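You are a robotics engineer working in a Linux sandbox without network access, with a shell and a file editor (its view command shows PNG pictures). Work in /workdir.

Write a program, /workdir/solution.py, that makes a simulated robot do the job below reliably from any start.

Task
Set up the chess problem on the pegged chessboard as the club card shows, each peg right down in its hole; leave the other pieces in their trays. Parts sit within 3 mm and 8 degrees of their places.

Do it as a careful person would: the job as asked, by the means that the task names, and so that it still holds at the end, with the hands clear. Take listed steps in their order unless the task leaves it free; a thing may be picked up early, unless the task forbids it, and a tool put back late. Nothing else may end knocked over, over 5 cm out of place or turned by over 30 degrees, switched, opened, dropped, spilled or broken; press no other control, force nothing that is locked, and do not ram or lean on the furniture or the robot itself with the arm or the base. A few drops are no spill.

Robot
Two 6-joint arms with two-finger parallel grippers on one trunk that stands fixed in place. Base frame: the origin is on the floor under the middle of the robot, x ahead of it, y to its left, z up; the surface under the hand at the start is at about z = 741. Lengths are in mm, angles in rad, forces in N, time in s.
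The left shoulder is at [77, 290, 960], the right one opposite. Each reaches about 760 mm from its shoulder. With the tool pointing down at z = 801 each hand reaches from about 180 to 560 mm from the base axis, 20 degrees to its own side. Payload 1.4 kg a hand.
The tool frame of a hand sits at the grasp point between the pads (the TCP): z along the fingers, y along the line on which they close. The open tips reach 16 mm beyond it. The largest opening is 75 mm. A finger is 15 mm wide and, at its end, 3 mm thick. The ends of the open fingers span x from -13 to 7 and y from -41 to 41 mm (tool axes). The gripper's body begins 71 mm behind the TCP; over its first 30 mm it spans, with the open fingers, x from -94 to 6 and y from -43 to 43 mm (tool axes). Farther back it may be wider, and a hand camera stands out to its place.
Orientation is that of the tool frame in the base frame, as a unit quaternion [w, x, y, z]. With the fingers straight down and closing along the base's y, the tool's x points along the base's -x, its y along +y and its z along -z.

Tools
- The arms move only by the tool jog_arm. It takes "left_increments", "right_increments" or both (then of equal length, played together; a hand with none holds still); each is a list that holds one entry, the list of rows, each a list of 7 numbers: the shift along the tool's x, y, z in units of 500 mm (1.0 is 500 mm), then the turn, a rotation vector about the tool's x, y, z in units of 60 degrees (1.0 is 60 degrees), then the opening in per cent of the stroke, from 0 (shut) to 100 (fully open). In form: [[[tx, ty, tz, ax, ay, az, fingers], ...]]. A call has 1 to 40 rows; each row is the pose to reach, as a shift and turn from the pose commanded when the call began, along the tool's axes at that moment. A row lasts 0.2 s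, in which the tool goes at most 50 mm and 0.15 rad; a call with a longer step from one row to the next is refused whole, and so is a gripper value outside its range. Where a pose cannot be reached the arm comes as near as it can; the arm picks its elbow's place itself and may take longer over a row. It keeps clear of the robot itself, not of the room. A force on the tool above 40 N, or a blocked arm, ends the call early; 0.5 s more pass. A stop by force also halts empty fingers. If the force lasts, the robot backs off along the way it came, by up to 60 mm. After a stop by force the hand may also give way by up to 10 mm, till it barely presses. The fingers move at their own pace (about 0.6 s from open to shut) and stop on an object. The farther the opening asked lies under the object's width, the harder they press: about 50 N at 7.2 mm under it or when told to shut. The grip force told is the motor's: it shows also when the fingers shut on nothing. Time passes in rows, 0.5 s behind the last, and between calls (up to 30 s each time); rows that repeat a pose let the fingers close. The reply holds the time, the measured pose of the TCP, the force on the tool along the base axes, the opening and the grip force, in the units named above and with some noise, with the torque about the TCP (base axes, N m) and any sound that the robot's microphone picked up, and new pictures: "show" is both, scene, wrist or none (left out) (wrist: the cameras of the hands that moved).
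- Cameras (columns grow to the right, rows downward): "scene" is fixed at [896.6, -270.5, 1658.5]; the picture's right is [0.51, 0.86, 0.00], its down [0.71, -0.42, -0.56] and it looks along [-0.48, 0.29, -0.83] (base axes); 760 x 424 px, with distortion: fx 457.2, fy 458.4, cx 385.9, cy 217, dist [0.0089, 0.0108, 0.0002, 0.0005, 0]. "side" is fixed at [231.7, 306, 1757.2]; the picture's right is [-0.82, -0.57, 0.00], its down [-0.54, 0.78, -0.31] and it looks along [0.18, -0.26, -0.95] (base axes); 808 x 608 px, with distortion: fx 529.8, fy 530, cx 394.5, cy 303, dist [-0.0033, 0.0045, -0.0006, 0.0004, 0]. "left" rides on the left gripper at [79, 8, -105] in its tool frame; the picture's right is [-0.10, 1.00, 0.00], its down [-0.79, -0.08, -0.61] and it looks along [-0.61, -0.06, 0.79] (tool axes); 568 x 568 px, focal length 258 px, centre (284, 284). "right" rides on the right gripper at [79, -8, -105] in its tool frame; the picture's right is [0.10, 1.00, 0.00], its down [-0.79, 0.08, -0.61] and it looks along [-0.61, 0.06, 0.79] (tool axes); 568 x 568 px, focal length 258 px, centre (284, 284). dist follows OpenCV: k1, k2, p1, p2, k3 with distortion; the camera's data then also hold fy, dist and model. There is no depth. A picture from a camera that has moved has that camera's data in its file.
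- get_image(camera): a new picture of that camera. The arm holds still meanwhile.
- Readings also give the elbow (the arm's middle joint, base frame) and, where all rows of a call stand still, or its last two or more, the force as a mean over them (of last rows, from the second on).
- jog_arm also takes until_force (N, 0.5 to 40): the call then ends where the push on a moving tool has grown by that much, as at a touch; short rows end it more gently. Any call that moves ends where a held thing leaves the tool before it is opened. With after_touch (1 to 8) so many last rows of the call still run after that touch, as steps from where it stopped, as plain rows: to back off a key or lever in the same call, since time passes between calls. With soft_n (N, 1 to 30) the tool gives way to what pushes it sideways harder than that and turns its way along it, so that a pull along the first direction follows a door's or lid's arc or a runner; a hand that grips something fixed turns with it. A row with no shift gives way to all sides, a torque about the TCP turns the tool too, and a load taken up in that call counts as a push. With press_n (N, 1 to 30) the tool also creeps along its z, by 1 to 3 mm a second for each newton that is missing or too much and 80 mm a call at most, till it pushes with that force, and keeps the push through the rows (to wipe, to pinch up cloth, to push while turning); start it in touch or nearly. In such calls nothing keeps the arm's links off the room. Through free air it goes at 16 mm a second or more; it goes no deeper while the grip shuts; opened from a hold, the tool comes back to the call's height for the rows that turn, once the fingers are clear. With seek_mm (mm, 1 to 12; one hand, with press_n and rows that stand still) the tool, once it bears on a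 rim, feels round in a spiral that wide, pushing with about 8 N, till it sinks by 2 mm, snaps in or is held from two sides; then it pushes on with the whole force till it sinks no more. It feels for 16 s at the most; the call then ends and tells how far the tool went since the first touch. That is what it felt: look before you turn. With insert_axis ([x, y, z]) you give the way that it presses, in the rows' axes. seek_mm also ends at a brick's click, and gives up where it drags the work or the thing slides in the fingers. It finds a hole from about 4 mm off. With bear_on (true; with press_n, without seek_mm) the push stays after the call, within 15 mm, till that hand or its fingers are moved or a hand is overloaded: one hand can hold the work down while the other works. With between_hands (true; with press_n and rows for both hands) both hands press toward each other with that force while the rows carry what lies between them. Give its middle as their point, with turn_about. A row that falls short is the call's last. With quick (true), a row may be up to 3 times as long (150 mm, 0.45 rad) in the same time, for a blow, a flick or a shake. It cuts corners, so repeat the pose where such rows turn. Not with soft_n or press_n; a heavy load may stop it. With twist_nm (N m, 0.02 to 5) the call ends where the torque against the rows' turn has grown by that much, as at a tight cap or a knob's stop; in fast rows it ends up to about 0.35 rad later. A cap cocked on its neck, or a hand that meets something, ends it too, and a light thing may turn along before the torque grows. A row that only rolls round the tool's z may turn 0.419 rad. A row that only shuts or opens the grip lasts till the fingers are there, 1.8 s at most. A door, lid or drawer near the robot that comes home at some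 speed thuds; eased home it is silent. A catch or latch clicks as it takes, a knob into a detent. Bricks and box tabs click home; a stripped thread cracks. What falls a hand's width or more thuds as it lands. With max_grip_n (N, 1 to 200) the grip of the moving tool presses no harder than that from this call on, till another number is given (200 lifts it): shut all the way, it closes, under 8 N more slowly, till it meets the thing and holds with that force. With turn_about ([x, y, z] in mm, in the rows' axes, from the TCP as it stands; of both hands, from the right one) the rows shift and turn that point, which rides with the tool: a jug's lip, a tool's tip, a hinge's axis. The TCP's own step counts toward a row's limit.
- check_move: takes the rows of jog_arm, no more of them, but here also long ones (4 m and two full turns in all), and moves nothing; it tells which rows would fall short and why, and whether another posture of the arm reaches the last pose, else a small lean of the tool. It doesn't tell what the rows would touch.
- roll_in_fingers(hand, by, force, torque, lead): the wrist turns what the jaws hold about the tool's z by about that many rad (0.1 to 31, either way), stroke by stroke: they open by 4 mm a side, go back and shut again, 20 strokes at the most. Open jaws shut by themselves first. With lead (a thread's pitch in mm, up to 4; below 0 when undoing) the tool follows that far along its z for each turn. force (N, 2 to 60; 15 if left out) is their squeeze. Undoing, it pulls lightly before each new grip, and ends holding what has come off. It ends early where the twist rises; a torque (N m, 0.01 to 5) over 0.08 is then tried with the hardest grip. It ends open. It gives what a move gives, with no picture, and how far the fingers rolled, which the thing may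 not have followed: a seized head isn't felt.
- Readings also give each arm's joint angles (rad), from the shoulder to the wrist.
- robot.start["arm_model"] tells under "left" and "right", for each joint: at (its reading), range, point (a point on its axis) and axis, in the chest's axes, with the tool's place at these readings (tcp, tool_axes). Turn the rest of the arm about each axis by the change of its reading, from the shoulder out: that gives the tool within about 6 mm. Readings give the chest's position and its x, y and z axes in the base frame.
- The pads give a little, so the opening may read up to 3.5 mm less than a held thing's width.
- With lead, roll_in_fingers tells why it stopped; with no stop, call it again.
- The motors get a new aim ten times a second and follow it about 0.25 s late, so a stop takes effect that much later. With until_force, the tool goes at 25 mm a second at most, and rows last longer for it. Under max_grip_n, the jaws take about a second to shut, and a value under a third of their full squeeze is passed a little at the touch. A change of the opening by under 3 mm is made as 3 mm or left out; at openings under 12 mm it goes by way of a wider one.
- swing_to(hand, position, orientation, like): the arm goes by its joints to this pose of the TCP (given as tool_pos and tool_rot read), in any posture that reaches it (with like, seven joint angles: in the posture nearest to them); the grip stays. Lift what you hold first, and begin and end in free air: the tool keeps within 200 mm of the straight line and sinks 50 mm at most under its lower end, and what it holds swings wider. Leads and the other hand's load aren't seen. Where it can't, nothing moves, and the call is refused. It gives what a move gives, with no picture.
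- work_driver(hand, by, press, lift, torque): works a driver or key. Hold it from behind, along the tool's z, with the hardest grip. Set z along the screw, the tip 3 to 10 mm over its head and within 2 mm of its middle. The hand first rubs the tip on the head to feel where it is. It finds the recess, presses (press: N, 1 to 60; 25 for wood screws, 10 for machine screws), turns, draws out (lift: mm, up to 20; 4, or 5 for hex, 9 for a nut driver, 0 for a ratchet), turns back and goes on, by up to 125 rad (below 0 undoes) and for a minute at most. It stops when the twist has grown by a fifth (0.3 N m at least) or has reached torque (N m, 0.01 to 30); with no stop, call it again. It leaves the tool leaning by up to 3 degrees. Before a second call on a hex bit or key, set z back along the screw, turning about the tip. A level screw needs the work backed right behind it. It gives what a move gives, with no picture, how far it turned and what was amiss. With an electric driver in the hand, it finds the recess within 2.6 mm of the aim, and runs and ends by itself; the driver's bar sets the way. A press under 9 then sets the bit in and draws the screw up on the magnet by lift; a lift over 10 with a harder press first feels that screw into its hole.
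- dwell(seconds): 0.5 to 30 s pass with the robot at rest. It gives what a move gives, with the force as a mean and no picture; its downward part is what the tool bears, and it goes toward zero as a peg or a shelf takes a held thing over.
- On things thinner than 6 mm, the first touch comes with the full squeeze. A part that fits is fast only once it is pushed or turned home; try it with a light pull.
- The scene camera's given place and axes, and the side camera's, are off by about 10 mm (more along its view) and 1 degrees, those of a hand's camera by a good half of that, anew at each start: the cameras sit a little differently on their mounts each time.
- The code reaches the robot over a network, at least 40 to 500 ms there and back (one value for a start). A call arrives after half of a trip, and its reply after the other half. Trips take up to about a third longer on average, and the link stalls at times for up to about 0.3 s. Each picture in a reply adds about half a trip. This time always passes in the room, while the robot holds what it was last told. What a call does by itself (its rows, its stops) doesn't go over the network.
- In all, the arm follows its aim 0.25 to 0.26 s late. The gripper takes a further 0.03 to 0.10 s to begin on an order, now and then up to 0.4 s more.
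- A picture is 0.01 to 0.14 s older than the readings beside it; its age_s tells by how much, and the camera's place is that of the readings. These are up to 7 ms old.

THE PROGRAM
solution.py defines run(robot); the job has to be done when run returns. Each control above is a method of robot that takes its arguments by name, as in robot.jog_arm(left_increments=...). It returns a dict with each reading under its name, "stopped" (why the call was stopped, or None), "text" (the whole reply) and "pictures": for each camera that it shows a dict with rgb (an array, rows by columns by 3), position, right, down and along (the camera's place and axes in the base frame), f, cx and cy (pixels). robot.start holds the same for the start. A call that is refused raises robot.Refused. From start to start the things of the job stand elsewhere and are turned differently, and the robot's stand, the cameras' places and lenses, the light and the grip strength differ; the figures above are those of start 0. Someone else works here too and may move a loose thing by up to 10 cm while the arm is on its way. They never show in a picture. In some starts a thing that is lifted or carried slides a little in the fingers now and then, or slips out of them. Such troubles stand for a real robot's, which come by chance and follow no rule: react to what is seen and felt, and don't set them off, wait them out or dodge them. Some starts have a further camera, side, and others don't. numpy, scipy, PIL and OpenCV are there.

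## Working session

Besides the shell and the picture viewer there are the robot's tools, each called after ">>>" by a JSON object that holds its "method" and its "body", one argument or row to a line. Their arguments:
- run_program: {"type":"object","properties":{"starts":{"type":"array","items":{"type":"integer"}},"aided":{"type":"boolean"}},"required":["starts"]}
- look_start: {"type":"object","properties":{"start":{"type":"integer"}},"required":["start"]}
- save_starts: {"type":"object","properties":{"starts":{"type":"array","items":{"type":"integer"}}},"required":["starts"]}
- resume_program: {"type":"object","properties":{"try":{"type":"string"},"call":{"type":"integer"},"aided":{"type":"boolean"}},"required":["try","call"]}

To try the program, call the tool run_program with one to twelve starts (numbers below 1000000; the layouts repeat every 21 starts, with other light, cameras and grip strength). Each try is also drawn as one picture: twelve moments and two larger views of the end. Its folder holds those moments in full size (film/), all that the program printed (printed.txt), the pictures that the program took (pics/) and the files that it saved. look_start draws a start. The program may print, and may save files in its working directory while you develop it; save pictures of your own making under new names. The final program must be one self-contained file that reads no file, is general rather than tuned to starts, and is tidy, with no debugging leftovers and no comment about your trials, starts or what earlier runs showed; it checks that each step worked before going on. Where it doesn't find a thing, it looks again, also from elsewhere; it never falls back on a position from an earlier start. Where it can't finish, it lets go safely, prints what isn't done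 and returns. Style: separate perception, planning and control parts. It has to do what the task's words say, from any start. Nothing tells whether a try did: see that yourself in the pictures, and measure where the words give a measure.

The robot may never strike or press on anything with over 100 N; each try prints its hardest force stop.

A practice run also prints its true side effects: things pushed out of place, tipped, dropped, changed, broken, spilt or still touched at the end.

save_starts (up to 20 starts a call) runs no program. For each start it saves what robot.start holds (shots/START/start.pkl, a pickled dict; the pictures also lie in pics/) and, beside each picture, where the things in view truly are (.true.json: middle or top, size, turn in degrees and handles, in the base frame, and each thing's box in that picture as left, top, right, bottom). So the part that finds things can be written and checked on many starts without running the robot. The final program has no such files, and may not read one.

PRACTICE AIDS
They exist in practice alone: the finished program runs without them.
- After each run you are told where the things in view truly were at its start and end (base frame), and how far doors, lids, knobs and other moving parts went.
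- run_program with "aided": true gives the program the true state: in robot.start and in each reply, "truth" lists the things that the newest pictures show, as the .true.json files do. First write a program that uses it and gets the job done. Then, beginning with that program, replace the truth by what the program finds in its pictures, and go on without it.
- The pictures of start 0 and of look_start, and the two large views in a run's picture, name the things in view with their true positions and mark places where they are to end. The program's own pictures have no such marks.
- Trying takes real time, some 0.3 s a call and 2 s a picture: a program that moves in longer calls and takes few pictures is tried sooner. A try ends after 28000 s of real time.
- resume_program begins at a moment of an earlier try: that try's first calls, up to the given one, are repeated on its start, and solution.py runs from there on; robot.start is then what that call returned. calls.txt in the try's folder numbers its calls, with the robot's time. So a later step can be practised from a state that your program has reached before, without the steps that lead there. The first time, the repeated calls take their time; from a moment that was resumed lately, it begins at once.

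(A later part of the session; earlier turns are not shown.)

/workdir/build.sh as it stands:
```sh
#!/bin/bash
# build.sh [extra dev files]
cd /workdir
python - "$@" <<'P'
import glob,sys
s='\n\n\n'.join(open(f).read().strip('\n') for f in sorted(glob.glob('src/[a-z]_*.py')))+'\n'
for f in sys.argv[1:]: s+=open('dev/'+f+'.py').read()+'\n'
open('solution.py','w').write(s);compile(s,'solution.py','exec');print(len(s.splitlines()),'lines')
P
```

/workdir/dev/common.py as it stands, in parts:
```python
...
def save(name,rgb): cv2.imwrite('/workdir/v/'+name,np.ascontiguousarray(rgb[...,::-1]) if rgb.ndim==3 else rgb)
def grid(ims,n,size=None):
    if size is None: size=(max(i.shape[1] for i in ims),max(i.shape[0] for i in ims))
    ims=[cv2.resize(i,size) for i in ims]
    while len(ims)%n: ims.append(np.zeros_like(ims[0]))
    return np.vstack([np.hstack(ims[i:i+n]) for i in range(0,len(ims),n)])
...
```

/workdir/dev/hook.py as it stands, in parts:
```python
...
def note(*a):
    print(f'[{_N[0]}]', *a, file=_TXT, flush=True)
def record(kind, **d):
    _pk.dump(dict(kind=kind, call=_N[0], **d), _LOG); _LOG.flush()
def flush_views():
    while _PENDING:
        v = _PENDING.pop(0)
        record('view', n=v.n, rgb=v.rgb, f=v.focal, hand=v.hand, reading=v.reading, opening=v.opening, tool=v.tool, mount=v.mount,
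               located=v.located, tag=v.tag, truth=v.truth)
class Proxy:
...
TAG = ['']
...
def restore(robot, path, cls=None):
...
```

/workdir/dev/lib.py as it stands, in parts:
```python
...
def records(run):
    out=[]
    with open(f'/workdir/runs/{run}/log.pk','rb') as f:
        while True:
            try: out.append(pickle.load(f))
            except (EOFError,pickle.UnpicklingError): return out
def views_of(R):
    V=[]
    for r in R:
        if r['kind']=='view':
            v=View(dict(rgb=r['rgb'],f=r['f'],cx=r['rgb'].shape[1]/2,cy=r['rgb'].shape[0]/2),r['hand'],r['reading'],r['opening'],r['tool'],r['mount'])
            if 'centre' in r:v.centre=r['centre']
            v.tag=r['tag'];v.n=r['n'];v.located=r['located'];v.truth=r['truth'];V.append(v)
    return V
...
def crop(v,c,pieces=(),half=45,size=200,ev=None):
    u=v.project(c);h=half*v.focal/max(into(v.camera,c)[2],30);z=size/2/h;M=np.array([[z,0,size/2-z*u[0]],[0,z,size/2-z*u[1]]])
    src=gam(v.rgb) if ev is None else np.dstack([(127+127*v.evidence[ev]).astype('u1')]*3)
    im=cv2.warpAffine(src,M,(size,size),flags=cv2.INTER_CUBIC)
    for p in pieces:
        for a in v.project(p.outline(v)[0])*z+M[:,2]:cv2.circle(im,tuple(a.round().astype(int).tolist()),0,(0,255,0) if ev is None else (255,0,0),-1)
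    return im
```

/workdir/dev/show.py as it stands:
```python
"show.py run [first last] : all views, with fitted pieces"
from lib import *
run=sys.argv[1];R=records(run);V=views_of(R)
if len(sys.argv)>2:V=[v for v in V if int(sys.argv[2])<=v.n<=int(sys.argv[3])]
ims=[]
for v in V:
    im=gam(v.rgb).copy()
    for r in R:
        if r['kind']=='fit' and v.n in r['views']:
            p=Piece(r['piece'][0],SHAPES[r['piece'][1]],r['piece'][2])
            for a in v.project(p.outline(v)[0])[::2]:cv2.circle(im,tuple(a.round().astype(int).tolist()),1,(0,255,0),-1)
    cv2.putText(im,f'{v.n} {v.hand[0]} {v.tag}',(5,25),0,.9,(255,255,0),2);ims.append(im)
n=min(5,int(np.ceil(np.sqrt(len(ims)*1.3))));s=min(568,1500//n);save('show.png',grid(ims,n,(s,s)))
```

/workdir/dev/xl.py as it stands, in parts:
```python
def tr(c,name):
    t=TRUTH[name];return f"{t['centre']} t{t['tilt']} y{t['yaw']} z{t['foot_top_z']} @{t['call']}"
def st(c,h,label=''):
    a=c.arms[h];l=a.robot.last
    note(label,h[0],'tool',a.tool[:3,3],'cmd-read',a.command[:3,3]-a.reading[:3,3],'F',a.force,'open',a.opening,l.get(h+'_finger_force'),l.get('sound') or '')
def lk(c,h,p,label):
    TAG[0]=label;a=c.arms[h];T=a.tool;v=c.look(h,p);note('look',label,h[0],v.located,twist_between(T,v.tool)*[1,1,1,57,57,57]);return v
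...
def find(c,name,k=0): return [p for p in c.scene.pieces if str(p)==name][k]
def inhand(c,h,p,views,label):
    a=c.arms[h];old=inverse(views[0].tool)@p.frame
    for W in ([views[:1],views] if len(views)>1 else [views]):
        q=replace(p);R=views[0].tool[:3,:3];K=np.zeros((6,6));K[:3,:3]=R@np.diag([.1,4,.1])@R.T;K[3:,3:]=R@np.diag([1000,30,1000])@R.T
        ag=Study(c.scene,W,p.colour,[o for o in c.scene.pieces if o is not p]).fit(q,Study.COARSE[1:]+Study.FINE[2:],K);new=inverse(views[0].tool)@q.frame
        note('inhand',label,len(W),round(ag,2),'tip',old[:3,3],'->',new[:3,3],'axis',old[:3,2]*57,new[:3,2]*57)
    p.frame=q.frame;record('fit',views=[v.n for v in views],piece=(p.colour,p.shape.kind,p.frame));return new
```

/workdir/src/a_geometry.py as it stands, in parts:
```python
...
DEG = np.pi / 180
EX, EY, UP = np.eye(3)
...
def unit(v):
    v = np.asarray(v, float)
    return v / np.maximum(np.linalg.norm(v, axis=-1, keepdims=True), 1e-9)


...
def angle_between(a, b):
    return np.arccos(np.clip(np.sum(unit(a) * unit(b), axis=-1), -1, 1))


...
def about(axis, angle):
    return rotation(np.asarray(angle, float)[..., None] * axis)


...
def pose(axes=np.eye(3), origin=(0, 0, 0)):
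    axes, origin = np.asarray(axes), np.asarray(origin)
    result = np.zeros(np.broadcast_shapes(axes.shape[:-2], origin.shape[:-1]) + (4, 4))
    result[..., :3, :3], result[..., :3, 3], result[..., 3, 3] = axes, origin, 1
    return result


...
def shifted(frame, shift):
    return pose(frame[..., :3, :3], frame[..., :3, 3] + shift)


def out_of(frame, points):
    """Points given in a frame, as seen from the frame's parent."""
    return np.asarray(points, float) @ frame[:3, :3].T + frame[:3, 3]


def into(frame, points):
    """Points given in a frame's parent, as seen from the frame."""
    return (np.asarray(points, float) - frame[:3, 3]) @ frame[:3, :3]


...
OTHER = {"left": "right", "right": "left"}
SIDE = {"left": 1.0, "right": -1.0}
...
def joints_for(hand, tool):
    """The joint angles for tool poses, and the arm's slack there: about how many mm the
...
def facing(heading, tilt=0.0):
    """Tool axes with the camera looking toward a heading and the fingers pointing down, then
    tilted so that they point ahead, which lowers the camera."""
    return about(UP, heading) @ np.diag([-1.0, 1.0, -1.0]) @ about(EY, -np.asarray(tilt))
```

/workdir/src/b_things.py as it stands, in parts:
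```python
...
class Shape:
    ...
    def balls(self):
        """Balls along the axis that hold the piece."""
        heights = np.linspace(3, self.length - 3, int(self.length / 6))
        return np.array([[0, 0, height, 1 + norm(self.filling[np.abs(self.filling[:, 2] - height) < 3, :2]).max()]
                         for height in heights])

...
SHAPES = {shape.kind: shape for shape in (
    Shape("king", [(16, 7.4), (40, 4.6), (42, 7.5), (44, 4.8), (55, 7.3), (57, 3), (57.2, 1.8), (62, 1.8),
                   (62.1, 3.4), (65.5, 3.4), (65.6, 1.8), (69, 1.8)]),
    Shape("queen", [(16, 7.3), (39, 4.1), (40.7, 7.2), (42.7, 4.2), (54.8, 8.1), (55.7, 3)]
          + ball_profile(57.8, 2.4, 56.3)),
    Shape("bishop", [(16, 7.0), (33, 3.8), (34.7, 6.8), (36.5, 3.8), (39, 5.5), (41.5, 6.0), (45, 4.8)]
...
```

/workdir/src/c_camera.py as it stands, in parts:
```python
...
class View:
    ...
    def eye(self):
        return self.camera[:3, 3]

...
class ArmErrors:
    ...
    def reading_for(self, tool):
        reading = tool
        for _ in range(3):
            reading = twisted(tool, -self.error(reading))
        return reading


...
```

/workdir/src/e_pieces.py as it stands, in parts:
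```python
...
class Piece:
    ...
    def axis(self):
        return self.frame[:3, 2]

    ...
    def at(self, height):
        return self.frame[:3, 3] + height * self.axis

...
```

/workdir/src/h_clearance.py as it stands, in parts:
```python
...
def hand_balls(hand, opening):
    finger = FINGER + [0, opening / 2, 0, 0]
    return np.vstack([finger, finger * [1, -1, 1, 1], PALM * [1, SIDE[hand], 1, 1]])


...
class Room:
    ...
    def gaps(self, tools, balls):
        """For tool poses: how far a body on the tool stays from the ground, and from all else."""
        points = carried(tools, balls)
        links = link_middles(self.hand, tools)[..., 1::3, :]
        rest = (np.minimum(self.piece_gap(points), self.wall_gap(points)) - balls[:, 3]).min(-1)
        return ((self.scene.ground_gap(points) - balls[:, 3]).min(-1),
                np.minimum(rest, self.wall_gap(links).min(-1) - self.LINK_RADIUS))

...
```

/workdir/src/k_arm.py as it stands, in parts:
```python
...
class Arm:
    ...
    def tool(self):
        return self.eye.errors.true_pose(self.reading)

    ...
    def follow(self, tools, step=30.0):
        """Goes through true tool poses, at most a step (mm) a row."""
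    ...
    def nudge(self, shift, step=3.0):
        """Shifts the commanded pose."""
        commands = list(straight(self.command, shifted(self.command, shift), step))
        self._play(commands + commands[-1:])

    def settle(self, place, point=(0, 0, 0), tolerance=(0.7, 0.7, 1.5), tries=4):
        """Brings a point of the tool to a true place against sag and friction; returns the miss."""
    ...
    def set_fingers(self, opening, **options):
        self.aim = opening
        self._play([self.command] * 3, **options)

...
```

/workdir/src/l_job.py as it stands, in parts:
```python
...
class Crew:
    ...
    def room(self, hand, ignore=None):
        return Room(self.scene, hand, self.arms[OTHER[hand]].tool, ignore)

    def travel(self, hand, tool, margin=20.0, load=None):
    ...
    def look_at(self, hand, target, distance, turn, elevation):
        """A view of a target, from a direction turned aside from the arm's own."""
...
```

```bash
cd /workdir/dev; cat ../runs/011_start0/notes.txt | grep -v "look grip\|look up"
```

```text
[53] slack 119.83299430854618 (np.float64(2.551957444232471), np.float64(7.233633152141663))
[55] look hover l True [-2.4 -3.7  0.5  0.1 -0.4  0. ]
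[57] look near l True [ 0.9 -0.5  0.2  0.1 -0.   0. ]
[58] near l tool [464.9 320.5 782.7] cmd-read [ 1.4  0.7 -1.1] F [-1.1 -0.7  0.5] open 34.2 0.2 
[59] down l tool [465.8 321.  765.2] cmd-read [ 0.6  0.7 -1.9] F [-0.3 -0.5  0.4] open 34.2 0.1 
[60] settled [0.4 0.1 0.4] l tool [464.8 320.7 764.1] cmd-read [ 1.1  0.8 -1.3] F [ 0.5 -0.5  0.8] open 34.2 0.0 
[61] look at l True [-0.2 -0.3 -0.3  0.2  0.  -0.1]
[61] miss [0.6 0.4 0.7] [462.0, 329.0, 755.0] t93 y175.0 z[742.0, 767.0] @61
[62] closed l tool [465.3 321.3 763.5] cmd-read [ 0.4 -0.5 -0.8] F [ 0.3 -0.1  1.1] open 13.7 21.4 
[63] look closed l True [ 0.1  0.4 -0.2  0.1  0.  -0. ]
[63] [462.0, 329.0, 755.0] t93 y174.0 z[742.0, 767.0] @63
[65] look lifted l True [-0.5  1.2 -1.   0.1 -0.   0.1]
[65] [463.0, 329.0, 767.0] t93 y174.0 z[754.0, 780.0] @65
[65] inhand lifted 1 0.69 tip [54.9  0.3  7.1] -> [54.8  0.6  7. ] axis [-56.9  -0.1   2.8] [-56.9  -0.8   3.8]
[67] grip 10 l tool [466.  322.1 778.6] cmd-read [-0.7 -0.2  1.4] F [ 0.4 -0.9 -2.1] open 13.7 10.4 
[68] [463.0, 330.0, 770.0] t93 y174.0 z[757.0, 783.0] @68
[70] grip 6 l tool [465.5 322.2 780.8] cmd-read [ 0.1 -0.7  2.2] F [-0.7 -1.2 -1. ] open 14.0 6.1 
[71] [462.0, 330.0, 772.0] t93 y174.0 z[760.0, 785.0] @71
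[73] grip 4 l tool [465.  321.5 783.9] cmd-read [ 0.6 -0.5  2.3] F [ 0.5  0.5 -0.9] open 14.0 6.2 
[74] [462.0, 330.0, 775.0] t93 y174.0 z[762.0, 788.0] @74
[76] grip 3 l tool [464.4 321.8 786.6] cmd-read [ 1.3 -0.2  2.4] F [ 0.9 -0.8 -1.8] open 14.0 5.8 
[77] [461.0, 330.0, 778.0] t93 y174.0 z[765.0, 790.0] @77
[79] grip 2 l tool [465.9 322.  790.5] cmd-read [-0.4 -0.3  1.4] F [ 1.8  0.5 -0.4] open 14.0 5.5 
[80] [463.0, 330.0, 782.0] t93 y174.0 z[769.0, 794.0] @80
[82] grip 1.5 l tool [465.6 322.7 793.9] cmd-read [ 0.1 -1.   1.2] F [ 2.  -0.2 -0.6] open 14.0 5.6 
[83] [463.0, 330.0, 785.0] t93 y174.0 z[773.0, 798.0] @83
[85] grip 1 l tool [465.1 322.  796.7] cmd-read [ 0.7 -0.8  1.5] F [-2.3 -1.2 -1.2] open 14.0 4.6 
[86] [463.0, 330.0, 789.0] t93 y174.0 z[776.0, 802.0] @86
[87] up l tool [464.4 322.1 806.4] cmd-read [ 0.9 -0.8  2. ] F [ 0.2 -0.2 -0.9] open 14.0 5.3 
[88] [462.0, 330.0, 797.0] t93 y174.0 z[785.0, 810.0] @88
[89] up l tool [465.  323.1 816.7] cmd-read [ 0.6 -1.4  1.2] F [-0.2 -0.2 -0.8] open 14.0 4.8 
[90] [462.0, 330.0, 808.0] t93 y174.0 z[795.0, 820.0] @90
[91] up l tool [465.1 322.5 826.4] cmd-read [ 0.7 -0.9  1.4] F [ 0.2  0.2 -2.2] open 14.0 4.9 
[92] [462.0, 330.0, 818.0] t93 y174.0 z[805.0, 830.0] @92
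[93] up l tool [465.7 322.6 836.9] cmd-read [ 0.  -0.8  1.1] F [ 0.4 -0.2 -1.1] open 14.0 5.1 
[94] [463.0, 330.0, 828.0] t93 y174.0 z[815.0, 840.0] @94
```

```bash
cd /workdir/dev; python show.py 011_start0 50 68; python - <<'P'
from lib import *
for r in records('011_start0'):
    for t in (r.get('reply') or {}).get('truth') or []:
        if t['name']=='white pegged pawn' and r['call']<70:print(r['call'],t)
P
```

```text
54 {'name': 'white pegged pawn', 'centre': [475.0, 387.0, 766.0], 'size': [19.0, 19.0, 39.0], 'yaw': 138.0, 'tilt': 0, 'foot_top_z': [746.0, 785.0]}
55 {'name': 'white pegged pawn', 'centre': [475.0, 387.0, 766.0], 'size': [19.0, 19.0, 39.0], 'yaw': 138.0, 'tilt': 0, 'foot_top_z': [746.0, 785.0]}
56 {'name': 'white pegged pawn', 'centre': [475.0, 387.0, 766.0], 'size': [19.0, 19.0, 39.0], 'yaw': 138.0, 'tilt': 0, 'foot_top_z': [746.0, 785.0]}
57 {'name': 'white pegged pawn', 'centre': [475.0, 387.0, 766.0], 'size': [19.0, 19.0, 39.0], 'yaw': 138.0, 'tilt': 0, 'foot_top_z': [746.0, 785.0]}
58 {'name': 'white pegged pawn', 'centre': [475.0, 387.0, 766.0], 'size': [19.0, 19.0, 39.0], 'yaw': 138.0, 'tilt': 0, 'foot_top_z': [746.0, 785.0]}
59 {'name': 'white pegged pawn', 'centre': [475.0, 387.0, 766.0], 'size': [19.0, 19.0, 39.0], 'yaw': 138.0, 'tilt': 0, 'foot_top_z': [746.0, 785.0]}
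60 {'name': 'white pegged pawn', 'centre': [475.0, 387.0, 766.0], 'size': [19.0, 19.0, 39.0], 'yaw': 138.0, 'tilt': 0, 'foot_top_z': [746.0, 785.0]}
61 {'name': 'white pegged pawn', 'centre': [475.0, 387.0, 766.0], 'size': [19.0, 19.0, 39.0], 'yaw': 138.0, 'tilt': 0, 'foot_top_z': [746.0, 785.0]}
62 {'name': 'white pegged pawn', 'centre': [450.0, 401.0, 757.0], 'size': [19.0, 19.0, 39.0], 'yaw': 113.0, 'tilt': 81, 'foot_top_z': [744.0, 771.0]}
63 {'name': 'white pegged pawn', 'centre': [450.0, 401.0, 757.0], 'size': [19.0, 19.0, 39.0], 'yaw': 113.0, 'tilt': 81, 'foot_top_z': [744.0, 771.0]}
64 {'name': 'white pegged pawn', 'centre': [450.0, 401.0, 757.0], 'size': [19.0, 19.0, 39.0], 'yaw': 113.0, 'tilt': 81, 'foot_top_z': [744.0, 771.0]}
65 {'name': 'white pegged pawn', 'centre': [450.0, 401.0, 757.0], 'size': [19.0, 19.0, 39.0], 'yaw': 113.0, 'tilt': 81, 'foot_top_z': [744.0, 771.0]}
66 {'name': 'white pegged pawn', 'centre': [450.0, 401.0, 757.0], 'size': [19.0, 19.0, 39.0], 'yaw': 113.0, 'tilt': 81, 'foot_top_z': [744.0, 771.0]}
67 {'name': 'white pegged pawn', 'centre': [450.0, 401.0, 757.0], 'size': [19.0, 19.0, 39.0], 'yaw': 113.0, 'tilt': 81, 'foot_top_z': [744.0, 771.0]}
68 {'name': 'white pegged pawn', 'centre': [450.0, 401.0, 757.0], 'size': [19.0, 19.0, 39.0], 'yaw': 113.0, 'tilt': 81, 'foot_top_z': [744.0, 771.0]}
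69 {'name': 'white pegged pawn', 'centre': [450.0, 401.0, 757.0], 'size': [19.0, 19.0, 39.0], 'yaw': 113.0, 'tilt': 81, 'foot_top_z': [744.0, 771.0]}
```

View /workdir/v/show.png

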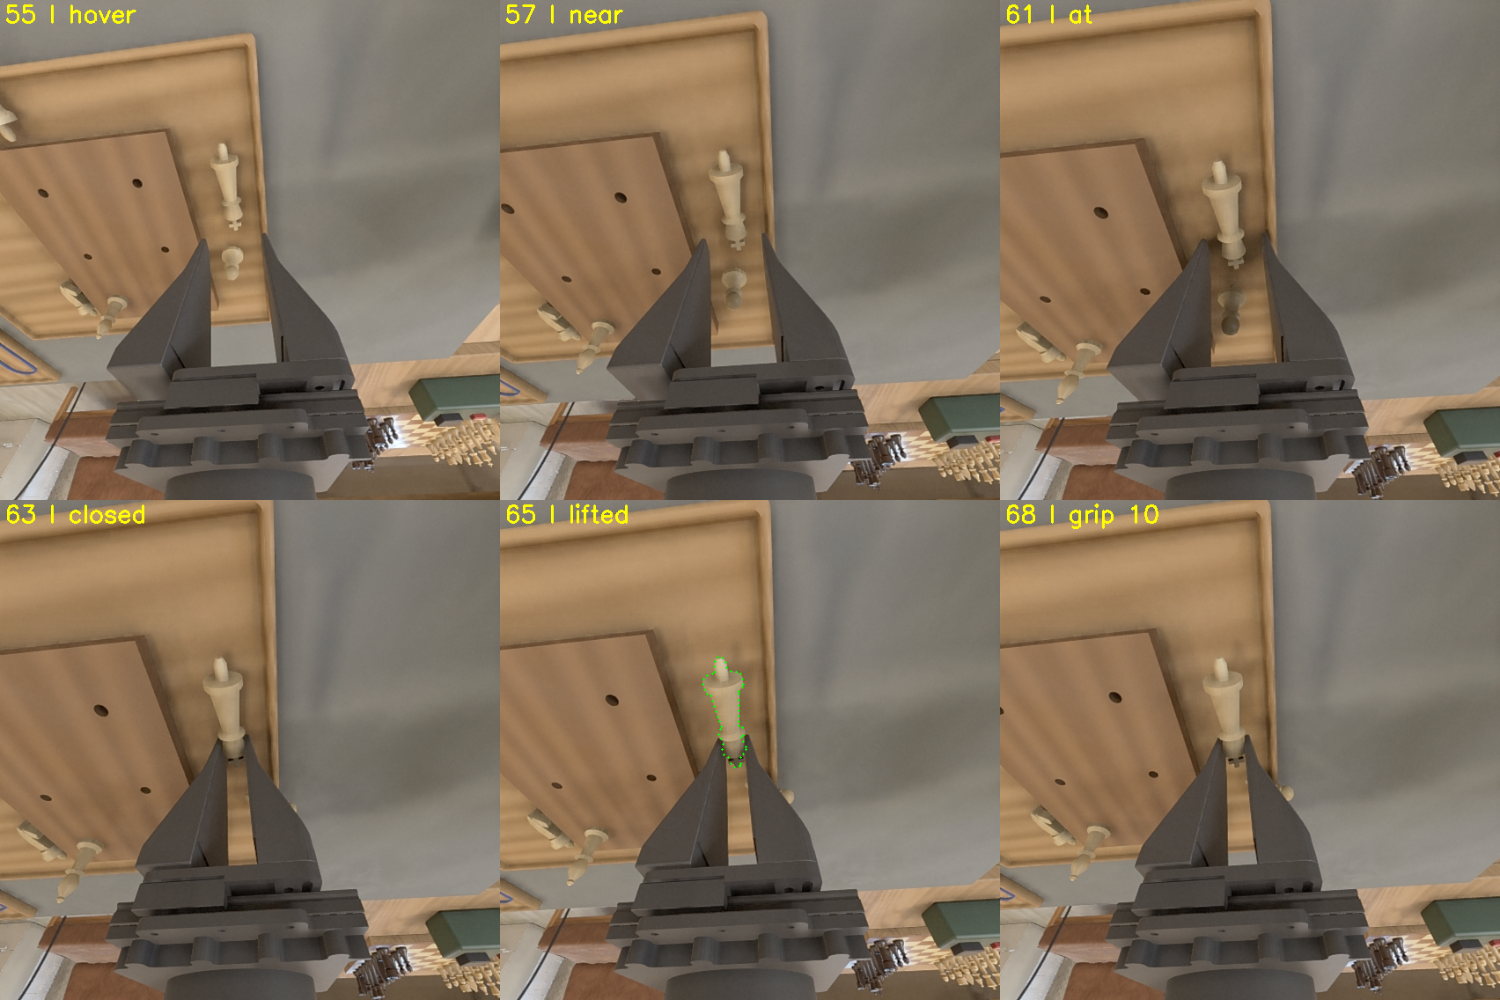

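```bash
cd /workdir/dev && cat > e8.py <<'P'
def lean_insert(c,h,p,grip,N,sq,heading,tilt,f):
    a=c.arms[h];S=c.scene;o=OTHER[h]
    def both(l):
        v=lk(c,h,hole,l);w=lk(c,o,hole,l);p.frame=v.tool@grip;g=inhand(c,h,p,[v,w],l);note('tip-hole',p.at(0)-hole,tr(c,N));return g
    hole=S.board.hole(sq);A=facing(heading,tilt);T=pose(A,hole-A@grip[:3,3]);S.pieces.remove(p)
    note('slack',joints_for(h,a.eye.errors.reading_for(T))[1],c.room(h).gaps(T,hand_balls(h,14)))
    c.travel(h,shifted(T,UP*40),15,np.c_[out_of(grip,p.shape.balls[:,:3]),p.shape.balls[:,3]])
    v=lk(c,h,hole,'above');a.follow([shifted(T,UP*10)],8)
    TAG[0]='obs';w=c.look_at(o,hole+UP*25,220,SIDE[h]*20*DEG,35*DEG);grip=both('above')
    m=a.settle(hole+UP*4,grip[:3,3],(.5,.5,1.5));st(c,h,f'over {m}');grip=both('over')
    m=a.settle(hole+UP*3,grip[:3,3],(.5,.5,2.5));st(c,h,f'over {m}')
    a.set_fingers(0,max_grip_n=f)
    for k in range(6):
        if out_of(a.tool,grip[:3,3])[2]<hole[2]-1.5:break
        a.nudge(-UP*2);st(c,h,'push');note('tip-hole',out_of(a.tool,grip[:3,3])-hole)
    grip=both('in');s=np.dot(into(grip,[0,0,11]),UP);ax=p.axis.copy();lean=angle_between(ax,UP);k=unit(np.cross(ax,UP));n=4
    for i in range(1,n+1):
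        R=about(k,lean/n);goal=hole-UP*3+s*(about(k,lean*i/n)@ax);P=p.at(s)
        a.nudge(goal-P,2);st(c,h,'arc')
        G=into(a.tool,a.tool[:3,3]+k);g=out_of(grip,UP*s);grip=pose(origin=g)@pose(about(G,lean/n))@pose(origin=-g)@grip
        grip=both('arc')
    for k in range(5):
        if out_of(a.tool,grip[:3,3])[2]<hole[2]-8.5:break
        a.nudge(-UP*2.5);st(c,h,'push');note('tip-hole',out_of(a.tool,grip[:3,3])-hole)
    grip=both('down')
    a.set_fingers(32);st(c,h,'open');a.nudge(-a.tool[:3,2]*30+UP*10,8);v=lk(c,h,hole,'end');w=lk(c,o,hole,'end');note(tr(c,N))
def run(robot):
    robot=Proxy(robot);c,x=restore(robot,'011_start0/state_b');S=c.scene;h='left';a=c.arms[h];N='white pegged king'
    try:
        p=find(c,'white king');lean_insert(c,h,p,x['grip'],N,'b2',-35*DEG,56*DEG,6)
    except Exception: print(_tb.format_exc()[-600:])
    flush_views();record('truth',truth=TRUTH)
P
cd .. && ./build.sh hook xl e8
```

```text
1589 lines
```

>>> {"method": "resume_program", "body": {
  "try": "011_start0",
  "call": 65,
  "aided": true
}}

```text
start 0: the program ran to its end; ended at 151 s after 41 calls; force stops 0; side effects: none; picture: runs/012_start0/film.png
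truly, at the start (base frame, mm): pegged chessboard middle [575.0, 14.0, 752.0], turned -97.0 degrees; white pegged king middle [462.0, 329.0, 755.0], turned 175.0 degrees; white pegged pawn middle [475.0, 387.0, 766.0], turned 138.0 degrees; white pegged knight middle [650.0, 414.0, 754.0], turned 12.0 degrees; white pegged queen middle [588.0, 237.0, 758.0], turned 168.0 degrees; black pegged pawn middle [417.0, -161.0, 766.0], turned -15.0 degrees; black pegged rook middle [460.0, -329.0, 771.0], turned -96.0 degrees; black pegged king middle [469.0, -370.0, 755.0], turned 86.0 degrees; black pegged pawn middle [479.0, -165.0, 766.0], turned 38.0 degrees; black pegged queen middle [466.0, -269.0, 778.0], turned -96.0 degrees; black chessmen tray middle [530.0, -276.0, 750.0], turned -96.0 degrees; black pegged knight middle [529.0, -336.0, 773.0], turned -96.0 degrees; white chessmen tray middle [595.0, 361.0, 750.0], turned -96.0 degrees; white pegged rook middle [536.0, 427.0, 771.0], turned -96.0 degrees
truly, at the end (base frame, mm): pegged chessboard middle [575.0, 14.0, 752.0], turned -97.0 degrees; white pegged king middle [553.0, 97.0, 772.0], turned -118.0 degrees; white pegged pawn middle [450.0, 401.0, 757.0], turned 113.0 degrees; white pegged knight middle [650.0, 414.0, 754.0], turned 12.0 degrees; white pegged queen middle [588.0, 237.0, 758.0], turned 168.0 degrees; black pegged pawn middle [417.0, -161.0, 766.0], turned -15.0 degrees; black pegged rook middle [460.0, -329.0, 771.0], turned -96.0 degrees; black pegged king middle [469.0, -370.0, 755.0], turned 86.0 degrees; black pegged pawn middle [479.0, -165.0, 766.0], turned 38.0 degrees; black pegged queen middle [466.0, -269.0, 778.0], turned -96.0 degrees; white chessmen tray middle [595.0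, 361.0, 750.0], turned -96.0 degrees; black chessmen tray middle [530.0, -276.0, 750.0], turned -96.0 degrees; white pegged rook middle [536.0, 427.0, 771.0], turned -96.0 degrees; white pegged bishop middle [606.0, 420.0, 775.0], turned -96.0 degrees; black pegged knight middle [529.0, -336.0, 773.0], turned -96.0 degrees; chess club card middle [839.0, 7.0, 874.0], turned -94.0 degrees
truly, parts that move: sandwich press switch turns from -7 (shut) to 7 (open) degrees: -7 at the start, -7 to -7 on the way, -7 at the end
```

```bash
cd /workdir/dev; cat ../runs/012_start0/notes.txt | grep -v "look \|inhand [a-z]* 1"
```

```text
[65] slack 189.47715560383585 (np.float64(35.15888999525758), np.float64(109.95989719339377))
[72] inhand above 2 0.49 tip [54.8  0.6  7. ] -> [54.8  0.4  7. ] axis [-56.9  -0.8   3.8] [-56.9  -0.5   3.7]
[72] tip-hole [-2.  -1.6 11.2] [525.0, 84.0, 802.0] t38 y47.0 z[768.0, 836.0] @72
[75] over [-0.   0.1 -0.1] l tool [536.3  56.  816.2] cmd-read [ 1.8 -1.3  0.4] F [-2.7  1.1  1. ] open 13.7 21.4 
[77] inhand over 2 0.48 tip [54.8  0.4  7. ] -> [54.7  0.5  6.2] axis [-56.9  -0.5   3.7] [-56.8  -0.7   5. ]
[77] tip-hole [ 0.1 -0.3  4.6] [528.0, 85.0, 795.0] t38 y47.0 z[761.0, 829.0] @77
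[77] over [-0.   0.3 -1.6] l tool [536.7  55.4 816.2] cmd-read [ 1.6 -1.1  0.4] F [-2.7  1.1  1. ] open 13.7 None 
[79] push l tool [537.   55.5 814.3] cmd-read [ 1.2 -1.2  0.4] F [-1.3  0.5  1.2] open 13.7 7.1 
[79] tip-hole [ 0.4 -0.3  2.5]
[80] push l tool [537.   55.1 812.4] cmd-read [ 1.1 -0.9  0.3] F [-2.6 -0.1  1.2] open 13.7 7.2 
[80] tip-hole [ 0.4 -0.6  0.7]
[81] push l tool [537.2  54.4 810.2] cmd-read [ 1.  -0.2  0.4] F [-2.3  0.5  2.8] open 13.7 6.4 
[81] tip-hole [ 0.7 -1.3 -1.6]
[83] inhand in 2 0.49 tip [54.7  0.5  6.2] -> [54.6  0.3  2.8] axis [-56.8  -0.7   5. ] [-56.3  -0.6   8.6]
[83] tip-hole [-0.7  0.6  0.6] [528.0, 85.0, 790.0] t41 y47.0 z[756.0, 823.0] @83
[84] arc l tool [533.6  59.  812. ] cmd-read [-0.7 -0.2  1.6] F [ 2.3 -1.6 -1.6] open 13.7 7.1 
[86] inhand arc 2 0.5 tip [55.2  0.3 13.1] -> [54.7  0.8  7.3] axis [-57.   -0.5  -2. ] [-56.9  -1.    3.8]
[86] tip-hole [-2.5  2.1 -1.3] [525.0, 87.0, 789.0] t37 y46.0 z[755.0, 824.0] @86
[87] arc l tool [524.6  64.  818.4] cmd-read [-0.8  0.4  0.4] F [ 3.4 -1.8 -2.3] open 13.7 7.1 
[89] inhand arc 2 0.65 tip [54.4  0.7 17.6] -> [54.1  1.3 18.7] axis [-56.6  -1.   -6.8] [-56.4  -1.5  -8. ]
[89] tip-hole [-2.8  2.2  0.2] [519.0, 91.0, 795.0] t25 y45.0 z[759.0, 831.0] @89
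[90] arc l tool [517.9  69.5 821.5] cmd-read [-2.   1.1 -1. ] F [ 3.1 -2.  -0.7] open 13.7 6.5 
[92] inhand arc 2 0.53 tip [51.7  1.2 28.7] -> [52.3  1.2 26.6] axis [-53.9  -1.5 -18.4] [-54.4  -1.4 -16.9]
[92] tip-hole [-2.7  2.5  0.1] [515.0, 95.0, 797.0] t16 y44.0 z[761.0, 833.0] @92
[93] arc l tool [509.4  74.5 822.8] cmd-read [-3.   2.7 -3.4] F [ 1.6 -0.7 -0.3] open 13.7 6.8 
[95] inhand arc 2 0.58 tip [48.4  1.2 36.1] -> [48.9  1.6 34.8] axis [-50.3  -1.3 -26.7] [-50.9  -1.8 -25.6]
[95] tip-hole [-2.8  2.4 -0. ] [510.0, 98.0, 798.0] t7 y44.0 z[762.0, 833.0] @95
[96] push l tool [509.4  74.3 822.6] cmd-read [-2.5  2.4 -5.4] F [ 1.7 -1.1  2.1] open 13.7 6.8 
[96] tip-hole [-3.2  2.8 -0.3]
[97] push l tool [510.3  73.8 821.9] cmd-read [-3.3  2.9 -7.3] F [-0.9 -0.3  3.7] open 13.7 6.6 
[97] tip-hole [-2.1  2.2 -1. ]
[98] push l tool [511.7  73.6 821.3] cmd-read [-4.7  3.2 -9.3] F [-0.1 -2.5  4.1] open 13.7 6.8 
[98] tip-hole [-0.2  1.8 -1.6]
[99] push l tool [512.7  72.7 820.6] cmd-read [ -5.6   4.1 -11.3] F [-1.1 -0.8  3.8] open 13.7 6.4 
[99] tip-hole [ 1.3  0.8 -2.2]
[100] push l tool [514.2  72.7 819.8] cmd-read [ -7.1   4.2 -13.1] F [-1.6 -0.2  3.8] open 13.7 6.4 
[100] tip-hole [ 3.5  0.5 -3. ]
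[102] inhand down 2 0.55 tip [48.9  1.6 34.8] -> [51.4 -0.8 28. ] axis [-50.9  -1.8 -25.6] [-53.7   0.7 -19.2]
[102] tip-hole [-2.6  2.3  0. ] [513.0, 97.0, 797.0] t12 y44.0 z[761.0, 833.0] @102
[103] open l tool [515.7  72.  823.4] cmd-read [ -7.8   5.1 -15.1] F [ 0.1 -0.   0.9] open 31.7 0.0 
[106] [553.0, 97.0, 772.0] t93 y-118.0 z[756.0, 787.0] @106
```

```bash
cd /workdir; ls -la --time-style=full-iso runs | tail -14 | cut -c30-; ls -la --time-style=full-iso dev/e[4-8].py | cut -c30-; cd dev; python - <<'P'
from lib import *
R=records('012_start0');V={v.n:v for v in views_of(R)};ims=[]
for r in R:
    if r['kind']=='fit':
        p=Piece(r['piece'][0],SHAPES[r['piece'][1]],r['piece'][2]);ims.append([crop(V[n],p.at(20),[p]*k,42,250) for n in r['views'] for k in (0,1)][:4])
save('a.png',grid([ims[i][j] for j in (0,2,3) for i in (1,2,3,4,6,7)],6))
P
```

```text
6 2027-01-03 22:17:15.465829806 +0000 006_start0
6 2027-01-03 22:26:28.965853152 +0000 007_start0
6 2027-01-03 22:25:20.129850249 +0000 007_start12
6 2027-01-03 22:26:25.333852999 +0000 007_start13
6 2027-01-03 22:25:50.753851540 +0000 007_start19
6 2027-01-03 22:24:50.273848989 +0000 007_start2
6 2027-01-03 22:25:06.625849679 +0000 007_start5
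6 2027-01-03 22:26:52.621854150 +0000 007_start7
6 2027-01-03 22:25:11.381849880 +0000 007_start9
6 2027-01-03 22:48:32.561908979 +0000 008_start0
6 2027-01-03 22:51:18.937915997 +0000 009_start0
6 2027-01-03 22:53:12.729920796 +0000 010_start0
6 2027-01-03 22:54:41.777924552 +0000 011_start0
6 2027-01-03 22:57:28.733931594 +0000 012_start0
 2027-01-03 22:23:21.921845263 +0000 dev/e4.py
 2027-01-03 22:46:23.253903525 +0000 dev/e5.py
 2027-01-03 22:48:50.262623427 +0000 dev/e6.py
 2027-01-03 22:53:25.801089197 +0000 dev/e7.py
 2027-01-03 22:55:41.229243723 +0000 dev/e8.py
```

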